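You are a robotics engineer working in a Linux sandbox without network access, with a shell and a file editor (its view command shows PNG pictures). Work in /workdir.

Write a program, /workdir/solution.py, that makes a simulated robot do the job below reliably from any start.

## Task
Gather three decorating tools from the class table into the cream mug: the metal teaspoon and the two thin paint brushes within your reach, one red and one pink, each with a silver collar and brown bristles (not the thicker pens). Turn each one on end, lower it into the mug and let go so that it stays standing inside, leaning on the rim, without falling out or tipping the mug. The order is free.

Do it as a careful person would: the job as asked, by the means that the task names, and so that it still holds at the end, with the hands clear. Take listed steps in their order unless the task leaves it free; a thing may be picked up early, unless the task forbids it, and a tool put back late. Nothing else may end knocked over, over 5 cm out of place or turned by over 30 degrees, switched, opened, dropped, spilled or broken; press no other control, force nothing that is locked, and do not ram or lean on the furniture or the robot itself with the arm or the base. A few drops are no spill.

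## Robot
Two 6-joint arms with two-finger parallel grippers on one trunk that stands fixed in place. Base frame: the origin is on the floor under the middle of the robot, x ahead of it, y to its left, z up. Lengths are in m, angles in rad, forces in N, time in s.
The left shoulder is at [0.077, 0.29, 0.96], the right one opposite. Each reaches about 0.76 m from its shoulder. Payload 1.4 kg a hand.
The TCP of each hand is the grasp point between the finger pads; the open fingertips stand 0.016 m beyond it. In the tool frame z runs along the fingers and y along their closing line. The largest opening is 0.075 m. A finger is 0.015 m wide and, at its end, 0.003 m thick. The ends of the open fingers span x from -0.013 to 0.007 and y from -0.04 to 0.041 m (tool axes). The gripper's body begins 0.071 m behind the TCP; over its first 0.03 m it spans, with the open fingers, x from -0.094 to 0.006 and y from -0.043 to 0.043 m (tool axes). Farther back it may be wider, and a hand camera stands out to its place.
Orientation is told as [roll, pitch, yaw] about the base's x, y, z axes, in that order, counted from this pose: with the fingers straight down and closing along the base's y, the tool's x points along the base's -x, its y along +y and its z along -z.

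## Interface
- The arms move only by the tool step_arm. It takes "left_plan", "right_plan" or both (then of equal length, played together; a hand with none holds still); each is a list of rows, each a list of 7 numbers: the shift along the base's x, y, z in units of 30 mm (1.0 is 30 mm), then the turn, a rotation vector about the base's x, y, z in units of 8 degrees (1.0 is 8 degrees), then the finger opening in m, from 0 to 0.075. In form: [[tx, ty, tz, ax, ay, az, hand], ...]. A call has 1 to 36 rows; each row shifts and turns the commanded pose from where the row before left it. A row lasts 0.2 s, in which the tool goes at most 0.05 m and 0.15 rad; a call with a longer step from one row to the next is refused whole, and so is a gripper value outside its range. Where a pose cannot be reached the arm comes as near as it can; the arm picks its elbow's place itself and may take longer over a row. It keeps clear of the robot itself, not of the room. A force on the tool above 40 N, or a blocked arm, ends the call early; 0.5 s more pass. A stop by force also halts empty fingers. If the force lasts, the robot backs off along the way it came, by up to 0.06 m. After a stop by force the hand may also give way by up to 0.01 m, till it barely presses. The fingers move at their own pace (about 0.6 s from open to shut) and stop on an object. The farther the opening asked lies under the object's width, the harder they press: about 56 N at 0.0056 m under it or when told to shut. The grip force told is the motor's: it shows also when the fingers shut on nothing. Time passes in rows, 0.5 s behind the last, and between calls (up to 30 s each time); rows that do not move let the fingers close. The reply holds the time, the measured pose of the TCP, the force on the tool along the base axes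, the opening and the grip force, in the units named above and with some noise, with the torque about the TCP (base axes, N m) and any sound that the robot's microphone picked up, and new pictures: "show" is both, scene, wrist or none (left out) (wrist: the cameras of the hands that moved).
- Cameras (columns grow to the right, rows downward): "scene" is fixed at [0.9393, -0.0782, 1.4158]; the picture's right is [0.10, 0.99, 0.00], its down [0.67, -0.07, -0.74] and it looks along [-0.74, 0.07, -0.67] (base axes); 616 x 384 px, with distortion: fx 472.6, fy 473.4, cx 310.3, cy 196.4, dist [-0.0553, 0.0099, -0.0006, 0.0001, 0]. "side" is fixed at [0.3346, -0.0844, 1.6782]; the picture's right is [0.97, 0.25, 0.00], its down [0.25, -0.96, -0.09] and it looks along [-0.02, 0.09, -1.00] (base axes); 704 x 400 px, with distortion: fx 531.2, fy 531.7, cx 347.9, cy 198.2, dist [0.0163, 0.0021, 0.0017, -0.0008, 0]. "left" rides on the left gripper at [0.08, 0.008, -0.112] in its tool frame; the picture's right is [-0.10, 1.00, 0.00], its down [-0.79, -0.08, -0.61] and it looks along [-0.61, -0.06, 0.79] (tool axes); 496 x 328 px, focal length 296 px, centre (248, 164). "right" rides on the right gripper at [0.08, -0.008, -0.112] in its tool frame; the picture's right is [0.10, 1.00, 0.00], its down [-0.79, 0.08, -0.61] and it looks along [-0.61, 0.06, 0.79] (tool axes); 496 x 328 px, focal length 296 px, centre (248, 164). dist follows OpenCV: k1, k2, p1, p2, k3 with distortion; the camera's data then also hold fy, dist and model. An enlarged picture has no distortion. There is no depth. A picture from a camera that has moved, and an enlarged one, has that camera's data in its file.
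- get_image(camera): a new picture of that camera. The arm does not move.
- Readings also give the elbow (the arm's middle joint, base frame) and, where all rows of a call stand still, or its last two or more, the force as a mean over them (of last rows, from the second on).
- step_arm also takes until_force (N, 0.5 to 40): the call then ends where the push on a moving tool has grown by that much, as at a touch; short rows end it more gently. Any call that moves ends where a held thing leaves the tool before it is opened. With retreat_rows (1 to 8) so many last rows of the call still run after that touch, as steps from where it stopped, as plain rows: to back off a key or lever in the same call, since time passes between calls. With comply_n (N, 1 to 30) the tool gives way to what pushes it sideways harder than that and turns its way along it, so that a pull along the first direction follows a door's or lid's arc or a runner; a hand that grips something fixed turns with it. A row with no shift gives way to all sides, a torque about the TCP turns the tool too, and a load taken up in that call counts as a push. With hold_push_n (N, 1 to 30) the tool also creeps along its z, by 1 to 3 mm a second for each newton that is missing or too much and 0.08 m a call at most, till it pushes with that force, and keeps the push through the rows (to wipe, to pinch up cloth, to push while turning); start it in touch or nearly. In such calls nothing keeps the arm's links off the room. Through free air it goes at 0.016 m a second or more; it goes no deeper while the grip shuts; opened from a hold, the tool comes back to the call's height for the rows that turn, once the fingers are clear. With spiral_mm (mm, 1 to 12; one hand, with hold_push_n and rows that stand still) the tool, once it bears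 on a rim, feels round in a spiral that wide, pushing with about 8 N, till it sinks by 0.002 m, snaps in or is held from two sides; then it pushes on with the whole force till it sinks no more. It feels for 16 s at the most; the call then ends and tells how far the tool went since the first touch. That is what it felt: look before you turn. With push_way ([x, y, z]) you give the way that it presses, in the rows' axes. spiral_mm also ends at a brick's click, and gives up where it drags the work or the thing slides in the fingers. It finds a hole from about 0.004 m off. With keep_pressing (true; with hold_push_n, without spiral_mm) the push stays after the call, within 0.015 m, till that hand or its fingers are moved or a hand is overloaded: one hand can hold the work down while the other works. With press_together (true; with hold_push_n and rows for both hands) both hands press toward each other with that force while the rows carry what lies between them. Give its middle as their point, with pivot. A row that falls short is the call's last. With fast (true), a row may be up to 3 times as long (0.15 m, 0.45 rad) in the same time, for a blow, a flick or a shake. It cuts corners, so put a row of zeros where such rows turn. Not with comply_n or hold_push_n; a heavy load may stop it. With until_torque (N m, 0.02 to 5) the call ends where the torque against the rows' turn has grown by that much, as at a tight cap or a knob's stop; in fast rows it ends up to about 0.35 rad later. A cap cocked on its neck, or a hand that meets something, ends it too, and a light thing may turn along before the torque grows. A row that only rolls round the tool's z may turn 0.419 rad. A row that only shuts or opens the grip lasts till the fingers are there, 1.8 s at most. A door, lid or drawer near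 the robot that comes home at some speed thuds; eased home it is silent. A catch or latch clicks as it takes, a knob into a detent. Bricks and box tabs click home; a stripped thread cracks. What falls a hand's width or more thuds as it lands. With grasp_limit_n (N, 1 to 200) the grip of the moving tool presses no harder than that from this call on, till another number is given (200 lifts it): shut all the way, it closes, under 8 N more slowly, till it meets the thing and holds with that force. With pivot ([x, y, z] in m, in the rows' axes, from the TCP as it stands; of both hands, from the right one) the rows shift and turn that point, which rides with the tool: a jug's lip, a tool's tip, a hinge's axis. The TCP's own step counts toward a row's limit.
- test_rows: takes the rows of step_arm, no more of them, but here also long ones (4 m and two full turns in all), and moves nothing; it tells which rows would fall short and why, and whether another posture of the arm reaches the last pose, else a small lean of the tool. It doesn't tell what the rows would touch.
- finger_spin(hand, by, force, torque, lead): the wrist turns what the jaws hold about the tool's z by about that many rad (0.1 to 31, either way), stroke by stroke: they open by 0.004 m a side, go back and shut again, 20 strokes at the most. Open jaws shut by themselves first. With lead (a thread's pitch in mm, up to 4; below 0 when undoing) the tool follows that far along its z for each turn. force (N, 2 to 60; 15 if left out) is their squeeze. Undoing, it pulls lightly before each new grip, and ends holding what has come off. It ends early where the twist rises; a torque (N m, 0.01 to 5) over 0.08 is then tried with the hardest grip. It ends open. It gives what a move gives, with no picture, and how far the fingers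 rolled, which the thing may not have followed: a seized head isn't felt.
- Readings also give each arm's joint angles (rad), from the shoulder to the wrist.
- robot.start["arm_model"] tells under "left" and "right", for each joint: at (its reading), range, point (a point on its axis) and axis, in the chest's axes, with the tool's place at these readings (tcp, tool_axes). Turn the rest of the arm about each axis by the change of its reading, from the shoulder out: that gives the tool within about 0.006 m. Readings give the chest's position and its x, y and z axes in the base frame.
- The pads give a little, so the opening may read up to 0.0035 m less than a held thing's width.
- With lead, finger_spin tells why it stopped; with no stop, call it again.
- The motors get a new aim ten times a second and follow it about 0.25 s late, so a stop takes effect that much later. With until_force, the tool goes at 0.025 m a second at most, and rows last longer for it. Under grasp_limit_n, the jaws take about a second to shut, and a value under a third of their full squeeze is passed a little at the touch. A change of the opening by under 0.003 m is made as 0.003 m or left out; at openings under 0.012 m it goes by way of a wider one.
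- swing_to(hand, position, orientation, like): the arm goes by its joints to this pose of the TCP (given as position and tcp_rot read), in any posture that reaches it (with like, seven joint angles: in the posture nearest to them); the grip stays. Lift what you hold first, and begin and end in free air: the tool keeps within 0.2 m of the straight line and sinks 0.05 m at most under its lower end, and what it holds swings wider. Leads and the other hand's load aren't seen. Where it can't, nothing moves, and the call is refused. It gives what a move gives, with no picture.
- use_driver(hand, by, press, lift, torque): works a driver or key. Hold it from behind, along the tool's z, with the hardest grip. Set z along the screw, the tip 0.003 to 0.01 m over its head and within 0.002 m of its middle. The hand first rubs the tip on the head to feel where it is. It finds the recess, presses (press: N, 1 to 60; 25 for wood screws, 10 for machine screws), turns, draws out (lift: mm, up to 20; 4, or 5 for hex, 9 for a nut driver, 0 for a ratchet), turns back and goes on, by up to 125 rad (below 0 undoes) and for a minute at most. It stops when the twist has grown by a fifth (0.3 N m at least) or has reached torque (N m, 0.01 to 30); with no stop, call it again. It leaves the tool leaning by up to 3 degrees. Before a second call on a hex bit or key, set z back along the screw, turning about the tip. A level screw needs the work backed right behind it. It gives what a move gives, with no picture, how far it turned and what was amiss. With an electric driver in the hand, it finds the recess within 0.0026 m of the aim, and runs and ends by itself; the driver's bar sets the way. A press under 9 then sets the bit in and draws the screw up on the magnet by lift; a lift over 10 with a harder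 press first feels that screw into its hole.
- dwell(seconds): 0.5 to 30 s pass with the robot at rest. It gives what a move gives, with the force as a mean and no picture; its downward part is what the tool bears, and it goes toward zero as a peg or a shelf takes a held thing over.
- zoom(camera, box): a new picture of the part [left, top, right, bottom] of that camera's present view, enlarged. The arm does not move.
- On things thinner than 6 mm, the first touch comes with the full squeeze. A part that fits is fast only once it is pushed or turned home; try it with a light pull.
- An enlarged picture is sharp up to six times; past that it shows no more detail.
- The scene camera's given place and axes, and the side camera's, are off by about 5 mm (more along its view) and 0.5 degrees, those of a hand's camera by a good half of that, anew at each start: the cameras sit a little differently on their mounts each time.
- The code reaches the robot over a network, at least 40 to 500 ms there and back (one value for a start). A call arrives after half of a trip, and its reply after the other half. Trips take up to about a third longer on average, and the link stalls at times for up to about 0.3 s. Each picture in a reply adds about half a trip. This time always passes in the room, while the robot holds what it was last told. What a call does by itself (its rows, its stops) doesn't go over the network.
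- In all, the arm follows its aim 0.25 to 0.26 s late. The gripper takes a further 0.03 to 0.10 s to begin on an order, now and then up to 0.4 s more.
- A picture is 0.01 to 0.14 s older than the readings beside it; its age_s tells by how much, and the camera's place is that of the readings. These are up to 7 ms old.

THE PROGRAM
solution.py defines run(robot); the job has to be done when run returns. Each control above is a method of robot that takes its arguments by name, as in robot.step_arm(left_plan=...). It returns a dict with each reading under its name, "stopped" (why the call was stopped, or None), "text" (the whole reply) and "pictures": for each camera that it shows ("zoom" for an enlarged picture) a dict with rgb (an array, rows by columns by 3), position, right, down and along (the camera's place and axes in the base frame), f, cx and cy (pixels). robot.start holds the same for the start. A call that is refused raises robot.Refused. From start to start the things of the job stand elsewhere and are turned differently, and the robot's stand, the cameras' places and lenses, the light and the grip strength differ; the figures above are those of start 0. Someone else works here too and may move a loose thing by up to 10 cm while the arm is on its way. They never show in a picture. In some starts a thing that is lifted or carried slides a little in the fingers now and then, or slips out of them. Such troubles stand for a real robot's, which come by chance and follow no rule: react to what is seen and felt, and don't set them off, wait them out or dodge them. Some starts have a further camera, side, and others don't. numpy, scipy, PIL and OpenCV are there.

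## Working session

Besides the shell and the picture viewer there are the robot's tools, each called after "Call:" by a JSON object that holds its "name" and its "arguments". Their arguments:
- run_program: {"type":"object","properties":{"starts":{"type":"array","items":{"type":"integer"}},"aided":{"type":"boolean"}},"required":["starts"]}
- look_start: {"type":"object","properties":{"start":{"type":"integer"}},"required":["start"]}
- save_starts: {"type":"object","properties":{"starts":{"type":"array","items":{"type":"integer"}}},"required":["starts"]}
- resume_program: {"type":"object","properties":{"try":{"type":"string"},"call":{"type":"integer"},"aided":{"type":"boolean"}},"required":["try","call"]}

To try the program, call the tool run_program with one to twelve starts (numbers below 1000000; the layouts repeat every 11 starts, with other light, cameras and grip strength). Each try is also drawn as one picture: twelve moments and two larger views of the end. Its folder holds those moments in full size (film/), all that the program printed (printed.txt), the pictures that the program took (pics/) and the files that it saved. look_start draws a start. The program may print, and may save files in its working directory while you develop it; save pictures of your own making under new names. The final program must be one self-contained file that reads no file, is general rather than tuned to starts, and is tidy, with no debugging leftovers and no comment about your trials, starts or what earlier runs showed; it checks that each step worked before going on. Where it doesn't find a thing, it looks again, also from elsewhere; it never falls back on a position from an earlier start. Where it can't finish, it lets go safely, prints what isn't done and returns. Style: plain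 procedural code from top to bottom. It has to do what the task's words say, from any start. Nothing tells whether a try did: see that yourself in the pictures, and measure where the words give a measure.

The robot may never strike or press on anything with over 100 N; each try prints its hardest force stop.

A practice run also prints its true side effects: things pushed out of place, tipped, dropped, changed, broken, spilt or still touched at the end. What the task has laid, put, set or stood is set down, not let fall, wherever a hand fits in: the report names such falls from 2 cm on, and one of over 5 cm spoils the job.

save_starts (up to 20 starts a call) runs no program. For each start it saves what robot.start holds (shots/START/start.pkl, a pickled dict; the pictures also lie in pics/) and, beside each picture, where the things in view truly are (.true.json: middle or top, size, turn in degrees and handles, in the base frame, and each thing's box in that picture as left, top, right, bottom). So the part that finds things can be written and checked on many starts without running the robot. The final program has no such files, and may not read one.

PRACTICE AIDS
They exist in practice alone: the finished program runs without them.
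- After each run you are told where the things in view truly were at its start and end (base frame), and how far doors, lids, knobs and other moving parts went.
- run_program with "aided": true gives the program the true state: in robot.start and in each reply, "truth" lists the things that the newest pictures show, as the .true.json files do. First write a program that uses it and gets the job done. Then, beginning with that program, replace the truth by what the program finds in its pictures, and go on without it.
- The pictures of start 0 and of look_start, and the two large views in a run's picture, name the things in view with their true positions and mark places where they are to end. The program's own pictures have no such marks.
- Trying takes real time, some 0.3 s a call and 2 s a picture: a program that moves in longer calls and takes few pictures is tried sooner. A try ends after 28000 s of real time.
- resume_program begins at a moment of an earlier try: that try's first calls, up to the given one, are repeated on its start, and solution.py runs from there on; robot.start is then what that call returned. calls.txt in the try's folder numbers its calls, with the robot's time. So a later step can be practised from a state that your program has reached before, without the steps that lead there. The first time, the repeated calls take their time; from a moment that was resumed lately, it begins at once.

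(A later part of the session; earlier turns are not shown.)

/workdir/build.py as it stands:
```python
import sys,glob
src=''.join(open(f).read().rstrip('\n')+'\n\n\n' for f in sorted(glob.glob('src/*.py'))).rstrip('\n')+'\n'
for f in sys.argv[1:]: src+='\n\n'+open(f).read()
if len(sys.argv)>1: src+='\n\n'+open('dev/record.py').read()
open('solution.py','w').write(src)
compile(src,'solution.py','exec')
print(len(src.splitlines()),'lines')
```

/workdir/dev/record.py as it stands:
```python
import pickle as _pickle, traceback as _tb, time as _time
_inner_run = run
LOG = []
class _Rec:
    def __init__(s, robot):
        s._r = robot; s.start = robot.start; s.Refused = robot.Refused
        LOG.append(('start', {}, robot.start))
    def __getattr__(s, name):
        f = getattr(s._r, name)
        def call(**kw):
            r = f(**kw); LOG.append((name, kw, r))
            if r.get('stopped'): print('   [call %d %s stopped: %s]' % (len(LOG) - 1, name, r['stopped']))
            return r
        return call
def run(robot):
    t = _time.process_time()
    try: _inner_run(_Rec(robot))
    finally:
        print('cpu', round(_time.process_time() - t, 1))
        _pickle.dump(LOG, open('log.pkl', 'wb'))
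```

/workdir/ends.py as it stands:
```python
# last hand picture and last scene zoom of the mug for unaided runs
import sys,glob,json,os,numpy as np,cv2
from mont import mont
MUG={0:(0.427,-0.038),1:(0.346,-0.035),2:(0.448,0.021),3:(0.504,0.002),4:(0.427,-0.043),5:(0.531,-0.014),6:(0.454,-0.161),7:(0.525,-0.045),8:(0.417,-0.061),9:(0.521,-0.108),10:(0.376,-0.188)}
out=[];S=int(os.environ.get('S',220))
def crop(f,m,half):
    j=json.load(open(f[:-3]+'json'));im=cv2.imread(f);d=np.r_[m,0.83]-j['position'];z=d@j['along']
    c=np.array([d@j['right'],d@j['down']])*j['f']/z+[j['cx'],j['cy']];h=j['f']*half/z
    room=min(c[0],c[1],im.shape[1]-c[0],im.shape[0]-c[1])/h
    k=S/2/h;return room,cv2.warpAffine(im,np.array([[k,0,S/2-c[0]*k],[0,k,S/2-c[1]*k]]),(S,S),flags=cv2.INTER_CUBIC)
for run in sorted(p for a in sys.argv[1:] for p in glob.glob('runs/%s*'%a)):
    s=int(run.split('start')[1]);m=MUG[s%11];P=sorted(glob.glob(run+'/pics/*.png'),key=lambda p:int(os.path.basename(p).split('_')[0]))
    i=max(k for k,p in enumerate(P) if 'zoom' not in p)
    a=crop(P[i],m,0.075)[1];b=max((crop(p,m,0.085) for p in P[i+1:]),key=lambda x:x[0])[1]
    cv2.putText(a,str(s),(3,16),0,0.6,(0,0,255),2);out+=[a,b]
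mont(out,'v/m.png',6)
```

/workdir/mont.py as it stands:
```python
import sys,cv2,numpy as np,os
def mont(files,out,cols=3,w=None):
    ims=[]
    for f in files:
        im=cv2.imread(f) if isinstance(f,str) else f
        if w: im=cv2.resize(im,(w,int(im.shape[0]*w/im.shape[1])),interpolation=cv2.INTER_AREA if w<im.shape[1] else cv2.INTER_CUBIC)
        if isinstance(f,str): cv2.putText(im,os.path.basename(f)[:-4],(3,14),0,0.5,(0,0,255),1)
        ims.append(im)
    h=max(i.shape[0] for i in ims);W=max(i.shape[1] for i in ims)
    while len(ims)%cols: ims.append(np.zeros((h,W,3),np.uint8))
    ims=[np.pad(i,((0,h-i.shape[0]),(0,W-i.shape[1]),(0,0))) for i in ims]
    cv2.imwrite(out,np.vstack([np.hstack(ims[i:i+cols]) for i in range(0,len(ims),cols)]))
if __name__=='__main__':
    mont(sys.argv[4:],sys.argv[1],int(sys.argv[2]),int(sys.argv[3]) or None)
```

View /workdir/v/m.png

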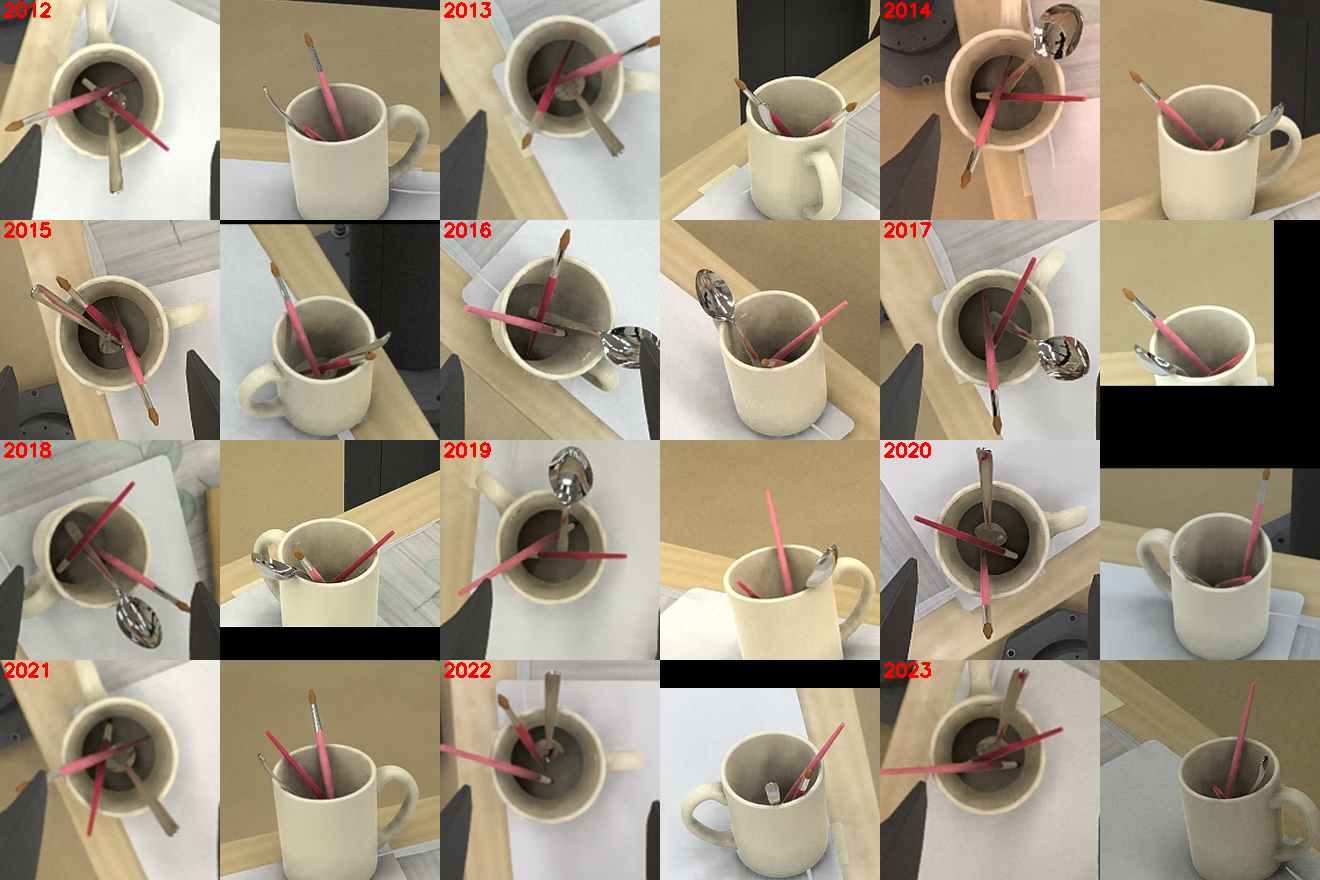

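Call:
{"name": "run_program", "arguments": {"starts": [31001,42013,53025,64037,75049,86061,97073,108085,219086,330087,441088,552089], "aided": false}}

```text
start 31001: the program ran to its end; ended at 297 s after 177 calls; force stops 0; side effects: none; picture: runs/032_start31001/film.png
truly, at the start (base frame, m): paint brush middle [0.515, 0.319, 0.733], turned 16.0 degrees; desk mug top [0.504, 0.002, 0.739], turned -91.0 degrees; paint brush middle [0.522, 0.15, 0.733], turned -166.0 degrees; teaspoon middle [0.581, -0.177, 0.739], turned -172.0 degrees; mug middle [0.504, -0.016, 0.779], turned -91.0 degrees; work mat middle [0.583, -0.076, 0.731], turned 0.0 degrees; white paper sheet middle [0.579, 0.478, 0.73], its own corners [[0.487, 0.348, 0.73], [0.677, 0.353, 0.73], [0.671, 0.608, 0.73], [0.481, 0.603, 0.73]], 100% lying open
truly, at the end (base frame, m): paint brush middle [0.514, 0.027, 0.81], turned -84.0 degrees; desk mug top [0.505, 0.003, 0.739], turned -90.0 degrees; paint brush middle [0.495, -0.001, 0.795], turned -115.0 degrees; teaspoon middle [0.513, -0.02, 0.804], turned -43.0 degrees
truly, parts that move: plain cupcake box lid turns from 0 (shut) to 125 (open) degrees: 143.2 at the start, 143.2 to 143.2 on the way, 143.2 at the end; cupcake box lid turns from 0 (shut) to 125 (open) degrees: -0 at the start, -0 to -0 on the way, -0 at the end
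The teaspoon and both brushes stand in the mug.

start 42013: the program ran to its end; ended at 295 s after 176 calls; force stops 0; side effects: none; picture: runs/032_start42013/film.png
truly, at the start (base frame, m): paint brush middle [0.298, 0.215, 0.733], turned 13.0 degrees; desk mug top [0.427, -0.043, 0.739], turned 70.0 degrees; paint brush middle [0.372, 0.072, 0.733], turned 51.0 degrees; teaspoon middle [0.523, -0.142, 0.739], turned -66.0 degrees; fluted pastry cutter middle [0.391, 0.312, 0.748], turned 45.0 degrees; large round pastry cutter middle [0.469, 0.266, 0.745], turned 45.0 degrees; dusting pouch middle [0.335, 0.353, 0.78], turned 125.0 degrees; cornflour pot middle [0.335, 0.353, 0.749], turned 45.0 degrees; mug middle [0.433, -0.026, 0.779], turned 70.0 degrees; glass ramekin middle [0.557, 0.303, 0.749], turned 45.0 degrees; buttercream tub lid middle [0.467, 0.424, 0.772], turned 145.0 degrees; dusting pouch middle [0.617, 0.152, 0.774], turned 85.0 degrees; buttercream tub middle [0.467, 0.424, 0.751], turned 145.0 degrees; cornflour pot middle [0.617, 0.152, 0.749], turned 45.0 degrees; crumpled cling film middle [0.557, 0.403, 0.74], turned 65.0 degrees; plain cupcake middle [0.257, 0.462, 0.763], turned -68.0 degrees
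truly, at the end (base frame, m): paint brush middle [0.425, -0.057, 0.805], turned -97.0 degrees; desk mug top [0.429, -0.041, 0.739], turned 71.0 degrees; paint brush middle [0.435, -0.047, 0.794], turned 105.0 degrees; teaspoon middle [0.454, -0.043, 0.805], turned 12.0 degrees; cupcake box lid middle [0.266, 0.518, 0.793], turned to -0.0 degrees (shut 0.0, open 125.0); plain cupcake middle [0.259, 0.574, 0.763], turned -145.0 degrees; plain cupcake middle [0.202, 0.519, 0.763], turned 138.0 degrees; cupcake box middle [0.258, 0.518, 0.765], turned 44.0 degrees; plain cupcake middle [0.314, 0.517, 0.763], turned 9.0 degrees; plain cupcake middle [0.257, 0.462, 0.763], turned -68.0 degrees; large mint fondant bag middle [0.011, 0.677, 0.74], turned 135.0 degrees; dusting pouch middle [0.335, 0.353, 0.78], turned 125.0 degrees; bottle photo prop middle [0.306, 0.82, 0.732], turned 41.0 degrees; gel pen middle [0.463, 0.605, 0.735], turned 37.0 degrees
truly, parts that move: cupcake box lid turns from 0 (shut) to 125 (open) degrees: -0 at the start, -0 to -0 on the way, -0 at the end
The teaspoon and both brushes stand in the mug.

start 53025: the program ran to its end; ended at 357 s after 173 calls; force stops 0; side effects: none; picture: runs/032_start53025/film.png
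truly, at the start (base frame, m): paint brush middle [0.339, 0.177, 0.733], turned 56.0 degrees; desk mug top [0.531, -0.014, 0.739], turned -118.0 degrees; paint brush middle [0.475, 0.175, 0.733], turned -70.0 degrees; teaspoon middle [0.646, -0.147, 0.739], turned -175.0 degrees; dusting pouch middle [0.406, 0.353, 0.78], turned 125.0 degrees; fluted pastry cutter middle [0.462, 0.312, 0.748], turned 45.0 degrees; cornflour pot middle [0.406, 0.353, 0.749], turned 45.0 degrees; large round pastry cutter middle [0.54, 0.266, 0.745], turned 45.0 degrees; white paper sheet middle [0.213, 0.323, 0.73], its own corners [[0.24, 0.166, 0.73], [0.371, 0.304, 0.73], [0.186, 0.48, 0.73], [0.055, 0.342, 0.73]], 100% lying open; mug middle [0.523, -0.029, 0.779], turned -118.0 degrees; buttercream tub lid middle [0.538, 0.424, 0.772], turned 145.0 degrees; glass ramekin middle [0.628, 0.303, 0.749], turned 45.0 degrees; buttercream tub middle [0.538, 0.424, 0.751], turned 145.0 degrees; cupcake box lid middle [0.337, 0.518, 0.793], turned to -0.0 degrees (shut 0.0, open 125.0); dusting pouch middle [0.687, 0.152, 0.774], turned 85.0 degrees; cupcake box middle [0.329, 0.518, 0.765], turned 44.0 degrees
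truly, at the end (base frame, m): paint brush middle [0.53, 0.001, 0.803], turned 77.0 degrees; desk mug top [0.532, -0.014, 0.739], turned -118.0 degrees; paint brush middle [0.543, 0.002, 0.8], turned -142.0 degrees; teaspoon middle [0.542, -0.037, 0.805], turned -82.0 degrees; cupcake box lid middle [0.337, 0.518, 0.793], turned to -0.0 degrees (shut 0.0, open 125.0); plain cupcake middle [0.273, 0.519, 0.763], turned 138.0 degrees; plain cupcake middle [0.33, 0.574, 0.763], turned -145.0 degrees; cupcake box middle [0.329, 0.518, 0.765], turned 44.0 degrees; large mint fondant bag middle [0.082, 0.677, 0.74], turned 135.0 degrees; wooden rolling pin middle [0.072, 0.473, 0.743], turned 49.0 degrees; mobile phone middle [-0.005, 0.508, 0.734], turned 49.0 degrees; dusting pouch middle [0.053, 0.842, 0.776], turned 165.0 degrees
truly, parts that move: cupcake box lid turns from 0 (shut) to 125 (open) degrees: -0 at the start, -0 to -0 on the way, -0 at the end
The teaspoon and both brushes stand in the mug.

start 64037: the program ran to its end; ended at 277 s after 176 calls; force stops 0; side effects: none; picture: runs/032_start64037/film.png
truly, at the start (base frame, m): paint brush middle [0.47, 0.178, 0.733], turned 14.0 degrees; desk mug top [0.454, -0.161, 0.739], turned 146.0 degrees; paint brush middle [0.527, 0.034, 0.733], turned 40.0 degrees; teaspoon middle [0.454, -0.271, 0.739], turned 164.0 degrees; mug middle [0.439, -0.151, 0.779], turned 146.0 degrees; work mat middle [0.483, -0.176, 0.731], turned 0.0 degrees; white paper sheet middle [0.479, 0.378, 0.73], its own corners [[0.387, 0.248, 0.73], [0.577, 0.253, 0.73], [0.571, 0.508, 0.73], [0.381, 0.503, 0.73]], 100% lying open; wooden rolling pin middle [0.485, 0.584, 0.743], turned 4.0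 degrees; wooden rolling pin middle [0.61, -0.179, 0.743], turned 80.0 degrees; mobile phone middle [0.456, 0.662, 0.734], turned 4.0 degrees; yellow fondant bag middle [0.697, -0.219, 0.74], turned 2.0 degrees; dusting pouch middle [0.694, -0.078, 0.774], turned 40.0 degrees; cornflour pot middle [0.694, -0.078, 0.749], turned 0.0 degrees; plain cupcake middle [0.66, 0.474, 0.763], turned 93.0 degrees; plain cupcake middle [0.658, 0.395, 0.763], turned -113.0 degrees; dusting pouch middle [0.637, 0.263, 0.78], turned 80.0 degrees
truly, at the end (base frame, m): paint brush middle [0.431, -0.144, 0.812], turned -53.0 degrees; desk mug top [0.454, -0.161, 0.739], turned 147.0 degrees; paint brush middle [0.464, -0.162, 0.794], turned 139.0 degrees; teaspoon middle [0.457, -0.185, 0.805], turned -89.0 degrees
truly, parts that move: cupcake box lid turns from 0 (shut) to 125 (open) degrees: -0 at the start, -0 to -0 on the way, -0 at the end
The teaspoon and both brushes stand in the mug.

start 75049: the program ran to its end; ended at 289 s after 176 calls; force stops 0; side effects: none; picture: runs/032_start75049/film.png
truly, at the start (base frame, m): paint brush middle [0.556, 0.253, 0.733], turned 173.0 degrees; desk mug top [0.525, -0.045, 0.739], turned -106.0 degrees; paint brush middle [0.531, 0.138, 0.733], turned 44.0 degrees; teaspoon middle [0.564, -0.322, 0.738], turned -79.0 degrees; mug middle [0.52, -0.062, 0.779], turned -106.0 degrees; work mat middle [0.583, -0.126, 0.731], turned 0.0 degrees; white paper sheet middle [0.579, 0.428, 0.73], its own corners [[0.487, 0.298, 0.73], [0.677, 0.303, 0.73], [0.671, 0.558, 0.73], [0.481, 0.553, 0.73]], 100% lying open; wooden rolling pin middle [0.585, 0.634, 0.743], turned 4.0 degrees
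truly, at the end (base frame, m): paint brush middle [0.511, -0.049, 0.803], turned -142.0 degrees; desk mug top [0.525, -0.045, 0.739], turned -106.0 degrees; paint brush middle [0.532, -0.043, 0.794], turned -162.0 degrees; teaspoon middle [0.546, -0.054, 0.803], turned 150.0 degrees
truly, parts that move: plain cupcake box lid turns from 0 (shut) to 125 (open) degrees: 143.2 at the start, 143.2 to 143.2 on the way, 143.2 at the end; cupcake box lid turns from 0 (shut) to 125 (open) degrees: -0 at the start, -0 to -0 on the way, -0 at the end
The teaspoon and both brushes stand in the mug.

start 86061: the program ran to its end; ended at 287 s after 159 calls; force stops 0; side effects: none; picture: runs/032_start86061/film.png
truly, at the start (base frame, m): paint brush middle [0.262, 0.193, 0.733], turned 60.0 degrees; desk mug top [0.417, -0.061, 0.739], turned 134.0 degrees; paint brush middle [0.37, 0.17, 0.733], turned -177.0 degrees; teaspoon middle [0.575, -0.1, 0.739], turned 65.0 degrees; mug middle [0.405, -0.048, 0.779], turned 134.0 degrees; dusting pouch middle [0.335, 0.353, 0.78], turned 125.0 degrees; fluted pastry cutter middle [0.391, 0.312, 0.748], turned 45.0 degrees; large round pastry cutter middle [0.469, 0.267, 0.745], turned 45.0 degrees; cornflour pot middle [0.335, 0.353, 0.749], turned 45.0 degrees; work mat middle [0.537, -0.066, 0.731], turned 45.0 degrees; buttercream tub lid middle [0.467, 0.425, 0.772], turned 145.0 degrees; glass ramekin middle [0.557, 0.304, 0.749], turned 45.0 degrees; white paper sheet middle [0.142, 0.323, 0.73], its own corners [[0.17, 0.166, 0.73], [0.3, 0.304, 0.73], [0.115, 0.48, 0.73], [-0.016, 0.342, 0.73]], 100% lying open; buttercream tub middle [0.467, 0.425, 0.751], turned 145.0 degrees; plain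 cupcake middle [0.257, 0.462, 0.763], turned -68.0 degrees; dusting pouch middle [0.617, 0.152, 0.774], turned 85.0 degrees
truly, at the end (base frame, m): paint brush middle [0.43, -0.056, 0.803], turned 19.0 degrees; desk mug top [0.418, -0.061, 0.739], turned 134.0 degrees; paint brush middle [0.408, -0.072, 0.795], turned 104.0 degrees; teaspoon middle [0.437, -0.071, 0.803], turned 149.0 degrees; cupcake box lid middle [0.266, 0.518, 0.793], turned to -0.0 degrees (shut 0.0, open 125.0); plain cupcake middle [0.259, 0.574, 0.763], turned -145.0 degrees; plain cupcake middle [0.202, 0.519, 0.763], turned 138.0 degrees; cupcake box middle [0.258, 0.518, 0.765], turned 44.0 degrees; plain cupcake middle [0.257, 0.462, 0.763], turned -68.0 degrees; large mint fondant bag middle [0.011, 0.677, 0.74], turned 135.0 degrees; dusting pouch middle [0.335, 0.353, 0.78], turned 125.0 degrees; wooden rolling pin middle [0.001, 0.473, 0.743], turned 49.0 degrees; gel pen middle [0.462, 0.606, 0.735], turned 37.0 degrees; bottle photo prop middle [0.306, 0.82, 0.732], turned 41.0 degrees
truly, parts that move: cupcake box lid turns from 0 (shut) to 125 (open) degrees: -0 at the start, -0 to -0 on the way, -0 at the end
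The teaspoon and both brushes stand in the mug.

start 97073: the program ran to its end; ended at 316 s after 220 calls; force stops 0; side effects: none; picture: runs/032_start97073/film.png
truly, at the start (base frame, m): paint brush middle [0.492, 0.172, 0.733], turned -28.0 degrees; desk mug top [0.521, -0.108, 0.739], turned 3.0 degrees; paint brush middle [0.585, 0.023, 0.733], turned -161.0 degrees; teaspoon middle [0.627, -0.235, 0.739], turned 88.0 degrees; mug middle [0.539, -0.107, 0.779], turned 3.0 degrees; work mat middle [0.583, -0.176, 0.731], turned 0.0 degrees; wooden rolling pin middle [0.71, -0.179, 0.743], turned 80.0 degrees; white paper sheet middle [0.579, 0.378, 0.73], its own corners [[0.487, 0.248, 0.73], [0.677, 0.253, 0.73], [0.671, 0.508, 0.73], [0.481, 0.503, 0.73]], 100% lying open; wooden rolling pin middle [0.585, 0.584, 0.743], turned 4.0 degrees; mobile phone middle [0.556, 0.662, 0.734], turned 4.0 degrees; yellow fondant bag middle [0.797, -0.219, 0.74], turned 2.0 degrees; dusting pouch middle [0.794, -0.078, 0.774], turned 40.0 degrees
truly, at the end (base frame, m): paint brush middle [0.493, -0.096, 0.813], turned -35.0 degrees; desk mug top [0.52, -0.106, 0.739], turned 3.0 degrees; paint brush middle [0.515, -0.099, 0.795], turned 102.0 degrees; teaspoon middle [0.516, -0.082, 0.804], turned -97.0 degrees
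truly, parts that move: plain cupcake box lid turns from 0 (shut) to 125 (open) degrees: 143.2 at the start, 143.2 to 143.2 on the way, 143.2 at the end; cupcake box lid turns from 0 (shut) to 125 (open) degrees: -0 at the start, -0 to -0 on the way, -0 at the end
The teaspoon: it had to be laid down nearer first.
The teaspoon and both brushes stand in the mug.

start 108085: the program ran to its end; ended at 409 s after 180 calls; force stops 0; side effects: none; picture: runs/032_start108085/film.png
truly, at the start (base frame, m): paint brush middle [0.412, 0.157, 0.733], turned 178.0 degrees; desk mug top [0.376, -0.188, 0.739], turned 118.0 degrees; paint brush middle [0.424, -0.008, 0.733], turned 32.0 degrees; teaspoon middle [0.485, -0.291, 0.739], turned 84.0 degrees; mug middle [0.368, -0.172, 0.779], turned 118.0 degrees; work mat middle [0.433, -0.226, 0.731], turned 0.0 degrees; wooden rolling pin middle [0.56, -0.229, 0.743], turned 80.0 degrees; yellow fondant bag middle [0.647, -0.269, 0.74], turned 2.0 degrees; dusting pouch middle [0.644, -0.128, 0.774], turned 40.0 degrees; cornflour pot middle [0.644, -0.128, 0.749], turned 0.0 degrees; white paper sheet middle [0.429, 0.328, 0.73], its own corners [[0.337, 0.198, 0.73], [0.527, 0.203, 0.73], [0.521, 0.458, 0.73], [0.331, 0.453, 0.73]], 100% lying open; dusting pouch middle [0.587, 0.213, 0.78], turned 80.0 degrees; fluted pastry cutter middle [0.597, 0.144, 0.748], turned 0.0 degrees; cornflour pot middle [0.587, 0.213, 0.749], turned 0.0 degrees; large round pastry cutter middle [0.62, 0.057, 0.745], turned 0.0 degrees
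truly, at the end (base frame, m): paint brush middle [0.386, -0.196, 0.803], turned -21.0 degrees; desk mug top [0.376, -0.187, 0.739], turned 118.0 degrees; paint brush middle [0.381, -0.181, 0.794], turned -97.0 degrees; teaspoon middle [0.373, -0.164, 0.803], turned -90.0 degrees
truly, parts that move: cupcake box lid turns from 0 (shut) to 125 (open) degrees: -0 at the start, -0 to -0 on the way, -0 at the end; plain cupcake box lid turns from 0 (shut) to 125 (open) degrees: 143.2 at the start, 143.2 to 143.2 on the way, 143.2 at the end
The pink brush: the fingers did not close squarely on it.
The pink brush: it had to be laid down nearer first.
The teaspoon and both brushes stand in the mug.

start 219086: the program ran to its end; ended at 304 s after 186 calls; force stops 0; side effects: none; picture: runs/032_start219086/film.png
truly, at the start (base frame, m): paint brush middle [0.412, 0.157, 0.733], turned 178.0 degrees; desk mug top [0.376, -0.188, 0.739], turned 118.0 degrees; paint brush middle [0.424, -0.008, 0.733], turned 32.0 degrees; teaspoon middle [0.485, -0.291, 0.739], turned 84.0 degrees; mug middle [0.368, -0.172, 0.779], turned 118.0 degrees; work mat middle [0.433, -0.226, 0.731], turned 0.0 degrees; wooden rolling pin middle [0.56, -0.229, 0.743], turned 80.0 degrees; dusting pouch middle [0.587, 0.213, 0.78], turned 80.0 degrees; fluted pastry cutter middle [0.597, 0.144, 0.748], turned 0.0 degrees; white paper sheet middle [0.429, 0.328, 0.73], its own corners [[0.337, 0.198, 0.73], [0.527, 0.203, 0.73], [0.521, 0.458, 0.73], [0.331, 0.453, 0.73]], 100% lying open; large round pastry cutter middle [0.62, 0.057, 0.745], turned 0.0 degrees; cornflour pot middle [0.587, 0.213, 0.749], turned 0.0 degrees; yellow fondant bag middle [0.647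, -0.269, 0.74], turned 2.0 degrees; dusting pouch middle [0.644, -0.128, 0.774], turned 40.0 degrees; cornflour pot middle [0.644, -0.128, 0.749], turned 0.0 degrees; glass ramekin middle [0.708, 0.021, 0.749], turned 0.0 degrees
truly, at the end (base frame, m): paint brush middle [0.366, -0.195, 0.803], turned -145.0 degrees; desk mug top [0.377, -0.189, 0.739], turned 118.0 degrees; paint brush middle [0.385, -0.183, 0.794], turned -116.0 degrees; teaspoon middle [0.368, -0.173, 0.801], turned -71.0 degrees; mobile phone middle [0.406, 0.612, 0.734], turned 4.0 degrees; wooden rolling pin middle [0.435, 0.534, 0.743], turned 4.0 degrees; mobile phone middle [0.399, 0.752, 0.734], turned -1.0 degrees
truly, parts that move: plain cupcake box lid turns from 0 (shut) to 125 (open) degrees: 143.2 at the start, 143.2 to 143.2 on the way, 143.2 at the end; cupcake box lid turns from 0 (shut) to 125 (open) degrees: -0 at the start, -0 to -0 on the way, -0 at the end
The pink brush: it had to be laid down nearer first.
The teaspoon and both brushes stand in the mug.

start 330087: the program ran to its end; ended at 595 s after 316 calls; force stops 0; side effects: none; picture: runs/032_start330087/film.png
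truly, at the start (base frame, m): paint brush middle [0.412, 0.157, 0.733], turned 178.0 degrees; desk mug top [0.376, -0.188, 0.739], turned 118.0 degrees; paint brush middle [0.424, -0.008, 0.733], turned 32.0 degrees; teaspoon middle [0.485, -0.291, 0.739], turned 84.0 degrees; mug middle [0.368, -0.172, 0.779], turned 118.0 degrees; work mat middle [0.433, -0.226, 0.731], turned 0.0 degrees; wooden rolling pin middle [0.56, -0.229, 0.743], turned 80.0 degrees; yellow fondant bag middle [0.647, -0.269, 0.74], turned 2.0 degrees; fluted pastry cutter middle [0.597, 0.144, 0.748], turned 0.0 degrees; dusting pouch middle [0.587, 0.213, 0.78], turned 80.0 degrees; dusting pouch middle [0.644, -0.128, 0.774], turned 40.0 degrees; large round pastry cutter middle [0.62, 0.057, 0.745], turned 0.0 degrees; white paper sheet middle [0.429, 0.328, 0.73], its own corners [[0.337, 0.198, 0.73], [0.527, 0.203, 0.73], [0.521, 0.458, 0.73], [0.331, 0.453, 0.73]], 100% lying open; cornflour pot middle [0.587, 0.213, 0.749], turned 0.0 degrees; cornflour pot middle [0.644, -0.128, 0.749], turned 0.0 degrees; glass ramekin middle [0.708, 0.021, 0.749], turned 0.0 degrees
truly, at the end (base frame, m): paint brush middle [0.362, -0.195, 0.802], turned -119.0 degrees; desk mug top [0.372, -0.184, 0.739], turned 117.0 degrees; paint brush middle [0.371, -0.197, 0.795], turned 134.0 degrees; teaspoon middle [0.378, -0.18, 0.798], turned 67.0 degrees; wooden rolling pin middle [0.435, 0.534, 0.743], turned 4.0 degrees
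truly, parts that move: cupcake box lid turns from 0 (shut) to 125 (open) degrees: -0 at the start, -0 to -0 on the way, -0 at the end; plain cupcake box lid turns from 0 (shut) to 125 (open) degrees: 143.2 at the start, 143.2 to 143.2 on the way, 143.2 at the end
The teaspoon: it could not be lowered into the mug.
The teaspoon: it could not be lowered into the mug.
The pink brush: it had to be laid down nearer first.
The teaspoon and both brushes stand in the mug.

start 441088: the program ran to its end; ended at 270 s after 174 calls; force stops 0; side effects: none; picture: runs/032_start441088/film.png
truly, at the start (base frame, m): paint brush middle [0.412, 0.157, 0.733], turned 178.0 degrees; desk mug top [0.376, -0.188, 0.739], turned 118.0 degrees; paint brush middle [0.424, -0.008, 0.733], turned 32.0 degrees; teaspoon middle [0.485, -0.291, 0.739], turned 84.0 degrees; mug middle [0.368, -0.172, 0.779], turned 118.0 degrees; wooden rolling pin middle [0.435, 0.534, 0.743], turned 4.0 degrees; work mat middle [0.433, -0.226, 0.731], turned 0.0 degrees; mobile phone middle [0.406, 0.612, 0.734], turned 4.0 degrees; white paper sheet middle [0.429, 0.328, 0.73], its own corners [[0.337, 0.198, 0.73], [0.527, 0.203, 0.73], [0.521, 0.458, 0.73], [0.331, 0.453, 0.73]], 100% lying open; plain cupcake middle [0.61, 0.424, 0.763], turned 93.0 degrees; wooden rolling pin middle [0.56, -0.229, 0.743], turned 80.0 degrees; plain cupcake middle [0.608, 0.345, 0.763], turned -113.0 degrees; cupcake box lid middle [0.654, 0.379, 0.793], turned to -0.0 degrees (shut 0.0, open 125.0); cupcake box middle [0.649, 0.384, 0.765], turned -1.0 degrees; mobile phone middle [0.399, 0.752, 0.734], turned -1.0 degrees; large mint fondant bag middle [0.586, 0.671, 0.74], turned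 90.0 degrees
truly, at the end (base frame, m): paint brush middle [0.361, -0.183, 0.803], turned -173.0 degrees; paint brush middle [0.373, -0.195, 0.795], turned -84.0 degrees; teaspoon middle [0.388, -0.207, 0.804], turned 117.0 degrees; mobile phone middle [0.406, 0.612, 0.734], turned 4.0 degrees; wooden rolling pin middle [0.435, 0.534, 0.743], turned 4.0 degrees; mobile phone middle [0.399, 0.752, 0.734], turned -1.0 degrees
truly, parts that move: cupcake box lid turns from 0 (shut) to 125 (open) degrees: -0 at the start, -0 to -0 on the way, -0 at the end
The teaspoon and both brushes stand in the mug.

start 552089: the program ran to its end; ended at 286 s after 193 calls; force stops 0; side effects: none; picture: runs/032_start552089/film.png
truly, at the start (base frame, m): paint brush middle [0.412, 0.157, 0.733], turned 178.0 degrees; desk mug top [0.376, -0.188, 0.739], turned 118.0 degrees; paint brush middle [0.424, -0.008, 0.733], turned 32.0 degrees; teaspoon middle [0.485, -0.291, 0.739], turned 84.0 degrees; mug middle [0.368, -0.172, 0.779], turned 118.0 degrees; work mat middle [0.433, -0.226, 0.731], turned 0.0 degrees; wooden rolling pin middle [0.56, -0.229, 0.743], turned 80.0 degrees; white paper sheet middle [0.429, 0.328, 0.73], its own corners [[0.337, 0.198, 0.73], [0.527, 0.203, 0.73], [0.521, 0.458, 0.73], [0.331, 0.453, 0.73]], 100% lying open; wooden rolling pin middle [0.435, 0.534, 0.743], turned 4.0 degrees; mobile phone middle [0.406, 0.612, 0.734], turned 4.0 degrees; dusting pouch middle [0.644, -0.128, 0.774], turned 40.0 degrees; yellow fondant bag middle [0.647, -0.269, 0.74], turned 2.0 degrees; cornflour pot middle [0.644, -0.128, 0.749], turned 0.0 degrees; plain cupcake middle [0.61, 0.424, 0.763], turned 93.0 degrees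; plain cupcake middle [0.608, 0.345, 0.763], turned -113.0 degrees; cupcake box lid middle [0.654, 0.379, 0.793], turned to -0.0 degrees (shut 0.0, open 125.0)
truly, at the end (base frame, m): paint brush middle [0.368, -0.175, 0.803], turned 112.0 degrees; desk mug top [0.375, -0.187, 0.739], turned 118.0 degrees; paint brush middle [0.391, -0.18, 0.8], turned -146.0 degrees; teaspoon middle [0.377, -0.164, 0.803], turned -93.0 degrees
truly, parts that move: cupcake box lid turns from 0 (shut) to 125 (open) degrees: -0 at the start, -0 to -0 on the way, -0 at the end; plain cupcake box lid turns from 0 (shut) to 125 (open) degrees: 143.2 at the start, 143.2 to 143.2 on the way, 143.2 at the end
The red brush: it no longer lay where it had been seen.
The teaspoon and both brushes stand in the mug.
```

```bash
cd /workdir && python3 ends.py 032; cat mz.py; sed -n 1,140p runs/032_start330087/calls.txt | cut -c1-110 | grep -v zoom | awk 'NR>20' | head -70
```

```text
# crops round the mug from an unaided run's pictures: mz.py run first last [half] [x y]
import sys,glob,json,os,numpy as np,cv2
from mont import mont
MUG={0:(0.427,-0.038),1:(0.346,-0.035),2:(0.448,0.021),3:(0.504,0.002),4:(0.427,-0.043),5:(0.531,-0.014),6:(0.454,-0.161),7:(0.525,-0.045),8:(0.417,-0.061),9:(0.521,-0.108),10:(0.376,-0.188)}
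run=sys.argv[1];a,b=int(sys.argv[2]),int(sys.argv[3]);half=float(sys.argv[4]) if len(sys.argv)>4 else 0.13;S=int(os.environ.get('S',330))
m=MUG[int(run.split('start')[1])%11];out=[];group=[]
def crop(f):
    j=json.load(open(f[:-3]+'json'));im=cv2.imread(f);d=np.r_[m,0.84]-j['position'];z=d@j['along']
    c=np.array([d@j['right'],d@j['down']])*j['f']/z+[j['cx'],j['cy']];h=j['f']*half/z;k=S/2/h
    return cv2.warpAffine(im,np.array([[k,0,S/2-c[0]*k],[0,k,S/2-c[1]*k]]),(S,S),flags=cv2.INTER_AREA)
def flush():
    if group:
        im=np.max([crop(f) for f in group],0);cv2.putText(im,os.path.basename(group[0])[:-4],(3,16),0,0.6,(0,0,255),2);out.append(im);group.clear()
last=None
for p in sorted(glob.glob('runs/%s/pics/*.png'%run),key=lambda p:int(os.path.basename(p).split('_')[0])):
    n=int(os.path.basename(p).split('_')[0])
    if not a<=n<=b: continue
    if 'zoom' in p:
        if last is not None and n>last+1: flush()
        group.append(p);last=n
    else:
        flush();im=cv2.imread(p);im=cv2.resize(im,(S,int(S*328/496)),interpolation=cv2.INTER_AREA);cv2.putText(im,os.path.basename(p)[:-4],(3,16),0,0.6,(0,0,255),2);out.append(im)
flush();mont(out,'v/m.png',4)
27 71.9 s step_arm
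34 84.2 s step_arm
35 85.3 s step_arm
36 87.8 s step_arm
37 88.8 s step_arm
38 89.9 s step_arm
39 91.6 s step_arm
40 93.4 s step_arm
41 94.8 s step_arm
42 96.0 s step_arm
43 97.8 s step_arm
44 99.2 s step_arm
45 100.7 s step_arm
46 102.5 s step_arm
47 106.6 s step_arm
48 107.7 s step_arm
49 108.7 s step_arm
52 113.7 s step_arm
53 114.7 s step_arm
56 118.5 s step_arm
57 119.5 s step_arm
58 127.5 s step_arm
59 128.6 s step_arm
60 129.6 s step_arm
63 141.3 s step_arm
64 142.3 s step_arm
65 143.4 s step_arm
66 144.4 s step_arm
69 149.6 s step_arm
70 150.6 s step_arm
73 155.2 s step_arm
74 156.2 s step_arm
75 164.5 s step_arm
76 165.7 s step_arm
77 166.7 s step_arm
78 167.7 s step_arm
81 179.5 s step_arm
82 180.5 s step_arm
83 181.5 s step_arm
86 186.0 s step_arm
87 187.0 s step_arm
90 191.4 s step_arm
91 192.5 s step_arm
92 196.1 s step_arm
93 198.3 s step_arm
94 199.3 s step_arm
95 200.8 s step_arm
96 202.2 s step_arm
97 207.9 s step_arm
104 221.8 s step_arm
105 222.9 s step_arm
106 225.7 s step_arm
107 226.7 s step_arm
108 227.7 s step_arm
109 229.6 s step_arm
110 231.4 s step_arm
111 232.8 s step_arm
112 234.2 s step_arm
113 236.1 s step_arm
114 237.5 s step_arm
115 238.9 s step_arm
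116 240.7 s step_arm
117 244.9 s step_arm
118 245.9 s step_arm
119 246.9 s step_arm
122 251.6 s step_arm
123 252.7 s step_arm
126 256.9 s step_arm
127 258.0 s step_arm
128 265.8 s step_arm
```

View /workdir/v/m.png

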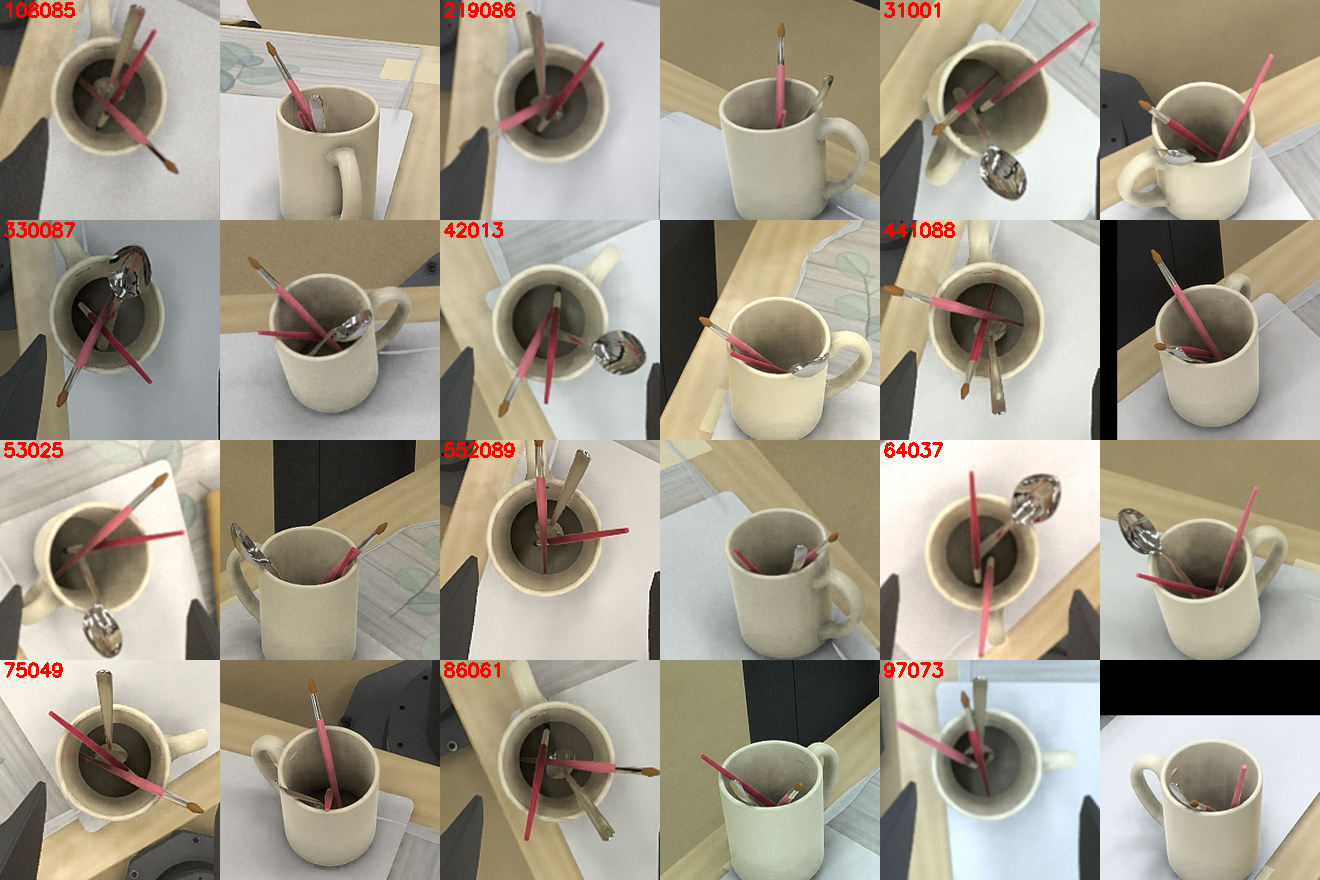

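```bash
cd /workdir && ls runs/032_start330087/pics | grep png | sed 's/.png//' | tr '\n' ' ' | cut -c1-900; S=300 python3 mz.py 032_start330087 30 91 0.16
```

```text
000_left 000_right 000_scene 000_side 004_zoom 005_zoom 006_zoom 007_zoom 008_zoom 009_zoom 012_left 015_left 018_left 022_right 026_right 028_right 033_right 036_right 038_zoom 039_zoom 041_zoom 042_zoom 043_zoom 044_zoom 047_right 050_right 066_zoom 067_zoom 071_zoom 072_zoom 079_zoom 080_zoom 086_zoom 087_zoom 091_zoom 092_zoom 100_zoom 101_zoom 106_zoom 107_zoom 110_zoom 111_zoom 122_zoom 123_zoom 124_zoom 125_zoom 126_zoom 127_zoom 130_right 133_right 147_zoom 148_zoom 151_zoom 152_zoom 159_zoom 160_zoom 165_zoom 166_zoom 169_zoom 170_zoom 177_zoom 178_zoom 182_zoom 183_zoom 192_zoom 193_zoom 194_zoom 195_zoom 196_zoom 197_zoom 199_right 202_right 215_zoom 216_zoom 220_zoom 221_zoom 224_zoom 225_zoom 228_zoom 229_zoom 235_right 237_zoom 238_zoom 239_zoom 240_zoom 241_zoom 242_zoom 245_right 248_right 261_zoom 262_zoom 265_zoom 266_zoom 269_zoom 270_zoom 273_zoom 274_zoom 280_right 2
```

View /workdir/v/m.png

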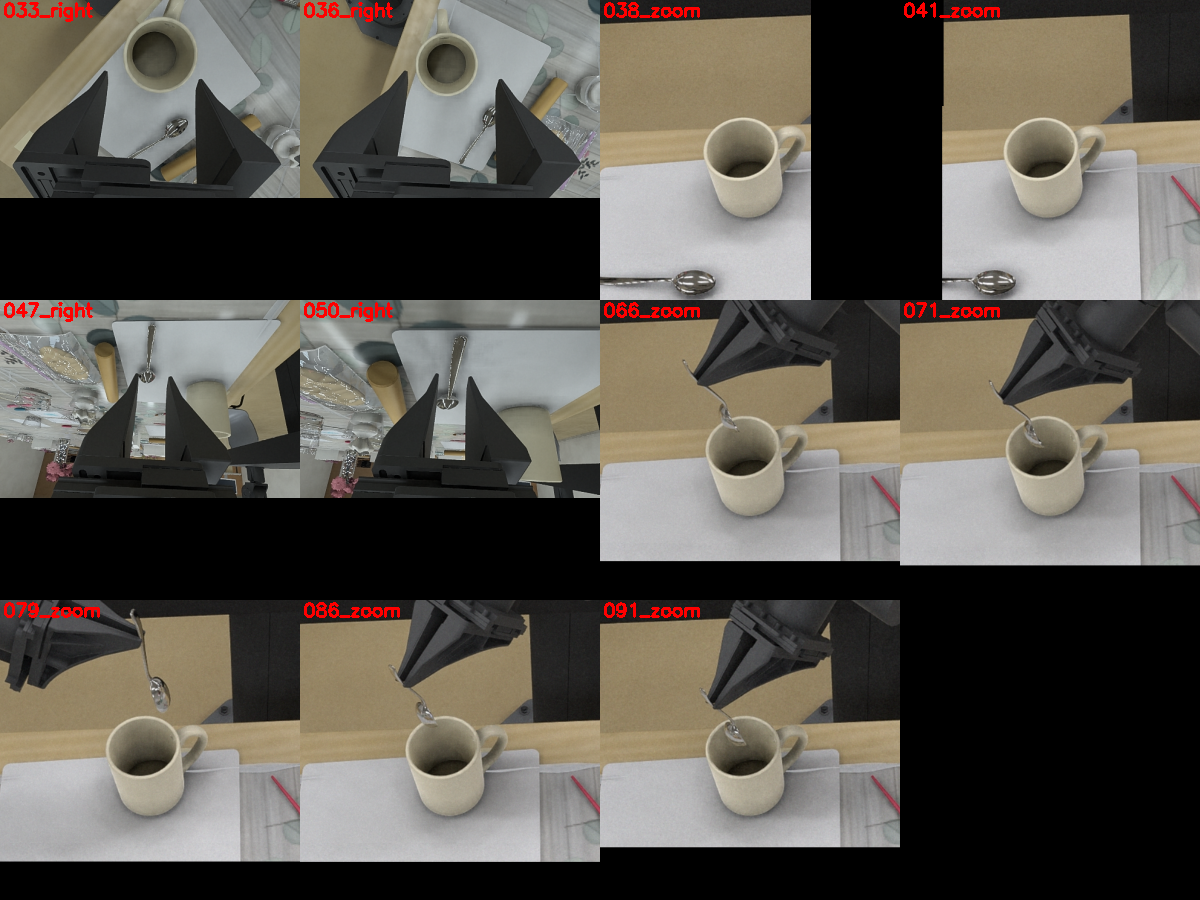

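```bash
cd /workdir && python3 build.py dev/trace.py
```

```text
1608 lines
```

Call:
{"name": "run_program", "arguments": {"starts": [330087,108085], "aided": true}}

```text
start 330087: the program ran to its end; ended at 324 s after 173 calls; force stops 0; side effects: none; picture: runs/033_start330087/film.png
truly, at the start (base frame, m): paint brush middle [0.412, 0.157, 0.733], turned 178.0 degrees; desk mug top [0.376, -0.188, 0.739], turned 118.0 degrees; paint brush middle [0.424, -0.008, 0.733], turned 32.0 degrees; teaspoon middle [0.485, -0.291, 0.739], turned 84.0 degrees; mug middle [0.368, -0.172, 0.779], turned 118.0 degrees; work mat middle [0.433, -0.226, 0.731], turned 0.0 degrees; wooden rolling pin middle [0.56, -0.229, 0.743], turned 80.0 degrees; yellow fondant bag middle [0.647, -0.269, 0.74], turned 2.0 degrees; fluted pastry cutter middle [0.597, 0.144, 0.748], turned 0.0 degrees; dusting pouch middle [0.587, 0.213, 0.78], turned 80.0 degrees; dusting pouch middle [0.644, -0.128, 0.774], turned 40.0 degrees; large round pastry cutter middle [0.62, 0.057, 0.745], turned 0.0 degrees; white paper sheet middle [0.429, 0.328, 0.73], its own corners [[0.337, 0.198, 0.73], [0.527, 0.203, 0.73], [0.521, 0.458, 0.73], [0.331, 0.453, 0.73]], 100% lying open; cornflour pot middle [0.587, 0.213, 0.749], turned 0.0 degrees; cornflour pot middle [0.644, -0.128, 0.749], turned 0.0 degrees; glass ramekin middle [0.708, 0.021, 0.749], turned 0.0 degrees
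truly, at the end (base frame, m): paint brush middle [0.357, -0.206, 0.811], turned 21.0 degrees; desk mug top [0.376, -0.188, 0.739], turned 118.0 degrees; paint brush middle [0.377, -0.179, 0.794], turned -124.0 degrees; teaspoon middle [0.397, -0.198, 0.802], turned 108.0 degrees; wooden rolling pin middle [0.435, 0.534, 0.743], turned 4.0 degrees
truly, parts that move: cupcake box lid turns from 0 (shut) to 125 (open) degrees: -0 at the start, -0 to -0 on the way, -0 at the end; plain cupcake box lid turns from 0 (shut) to 125 (open) degrees: 143.2 at the start, 143.2 to 143.2 on the way, 143.2 at the end
. handle2 [120]
The teaspoon: it no longer lay where it had been seen.
teas r handle t31 r0 h0.64 n0.12 h0.09
teas r handle t31 r0 h0.35 n0.37 o6.9 m4 held0.15 d6 o6.9 m4 held0.16 d12 o6.9 m4 m2 L6 T2:0.22
red  r tail t24 r6 h0.76 n0.69 o2.7 m1 held0.79 d3 o2.7 m1 held0.74 d4 o2.7 m1 m5 L19 R2:0.65 T2:0.19
The teaspoon and both brushes stand in the mug.
pink l tail t-10 r-3 h0.88 n0.45 o2.7 m1 held0.66 d19 o2.7 m2 held0.65 d1 o2.7 m2 m2 L20 R2:0.51 P2:0.49 T2:0.17
cpu 64.5

start 108085: the program ran to its end; ended at 341 s after 149 calls; force stops 0; side effects: none; picture: runs/033_start108085/film.png
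truly, at the start (base frame, m): paint brush middle [0.412, 0.157, 0.733], turned 178.0 degrees; desk mug top [0.376, -0.188, 0.739], turned 118.0 degrees; paint brush middle [0.424, -0.008, 0.733], turned 32.0 degrees; teaspoon middle [0.485, -0.291, 0.739], turned 84.0 degrees; mug middle [0.368, -0.172, 0.779], turned 118.0 degrees; work mat middle [0.433, -0.226, 0.731], turned 0.0 degrees; wooden rolling pin middle [0.56, -0.229, 0.743], turned 80.0 degrees; yellow fondant bag middle [0.647, -0.269, 0.74], turned 2.0 degrees; dusting pouch middle [0.644, -0.128, 0.774], turned 40.0 degrees; cornflour pot middle [0.644, -0.128, 0.749], turned 0.0 degrees; white paper sheet middle [0.429, 0.328, 0.73], its own corners [[0.337, 0.198, 0.73], [0.527, 0.203, 0.73], [0.521, 0.458, 0.73], [0.331, 0.453, 0.73]], 100% lying open; dusting pouch middle [0.587, 0.213, 0.78], turned 80.0 degrees; fluted pastry cutter middle [0.597, 0.144, 0.748], turned 0.0 degrees; cornflour pot middle [0.587, 0.213, 0.749], turned 0.0 degrees; large round pastry cutter middle [0.62, 0.057, 0.745], turned 0.0 degrees
truly, at the end (base frame, m): paint brush middle [0.362, -0.176, 0.806], turned 118.0 degrees; desk mug top [0.375, -0.187, 0.739], turned 118.0 degrees; paint brush middle [0.383, -0.181, 0.794], turned -102.0 degrees; teaspoon middle [0.374, -0.163, 0.804], turned -93.0 degrees
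truly, parts that move: cupcake box lid turns from 0 (shut) to 125 (open) degrees: -0 at the start, -0 to -0 on the way, -0 at the end; plain cupcake box lid turns from 0 (shut) to 125 (open) degrees: 143.2 at the start, 143.2 to 143.2 on the way, 143.2 at the end
. handle2 [120]
The teaspoon: it no longer lay where it had been seen.
teas r handle t31 r0 h0.65 n0.09 h0.09
teas r handle t31 r0 h0.61 n0.47 o7.2 m1 held0.58 d4 o7.0 m0 held0.59 d4 o7.0 m0 m0 L13 T2:0.17
red  r tail t24 r3 h0.71 n0.68 o2.9 m2 held0.97 d4 o2.9 m0 held0.97 d1 o2.9 m0 m1 L12 R2:0.54 T2:0.16
The teaspoon and both brushes stand in the mug.
pink r collar t10 r12 h0.87 n0.83 o4.5 m0 held0.60 d6 o4.5 m0 held0.70 d6 o4.5 m0 m0 L10 R2:0.51 P2:0.43 T2:0.12
cpu 75.5
```

```bash
cd /workdir && sed -n 48,58p runs/032_start330087/calls.txt; cat runs/032_start330087/pics/071_zoom.json | head -c 600; cat > solution.py <<'E'
import pickle
def run(robot):
    pickle.dump(robot.start, open('at.pkl', 'wb'))
E
```

```text
48 107.7 s step_arm
49 108.7 s step_arm
50 109.0 s zoom
51 109.5 s zoom
52 113.7 s step_arm
53 114.7 s step_arm
54 115.0 s zoom
55 115.5 s zoom
56 118.5 s step_arm
57 119.5 s step_arm
58 127.5 s step_arm
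{"position": [0.8032, -0.0954, 1.5378], "right": [0.0643, 0.9979, 0.0], "down": [0.8064, -0.052, -0.5891], "along": [-0.5878, 0.0379, -0.8081], "f": 1003.8, "cx": 509.9, "cy": 168.3, "age_s": 0.075}
```

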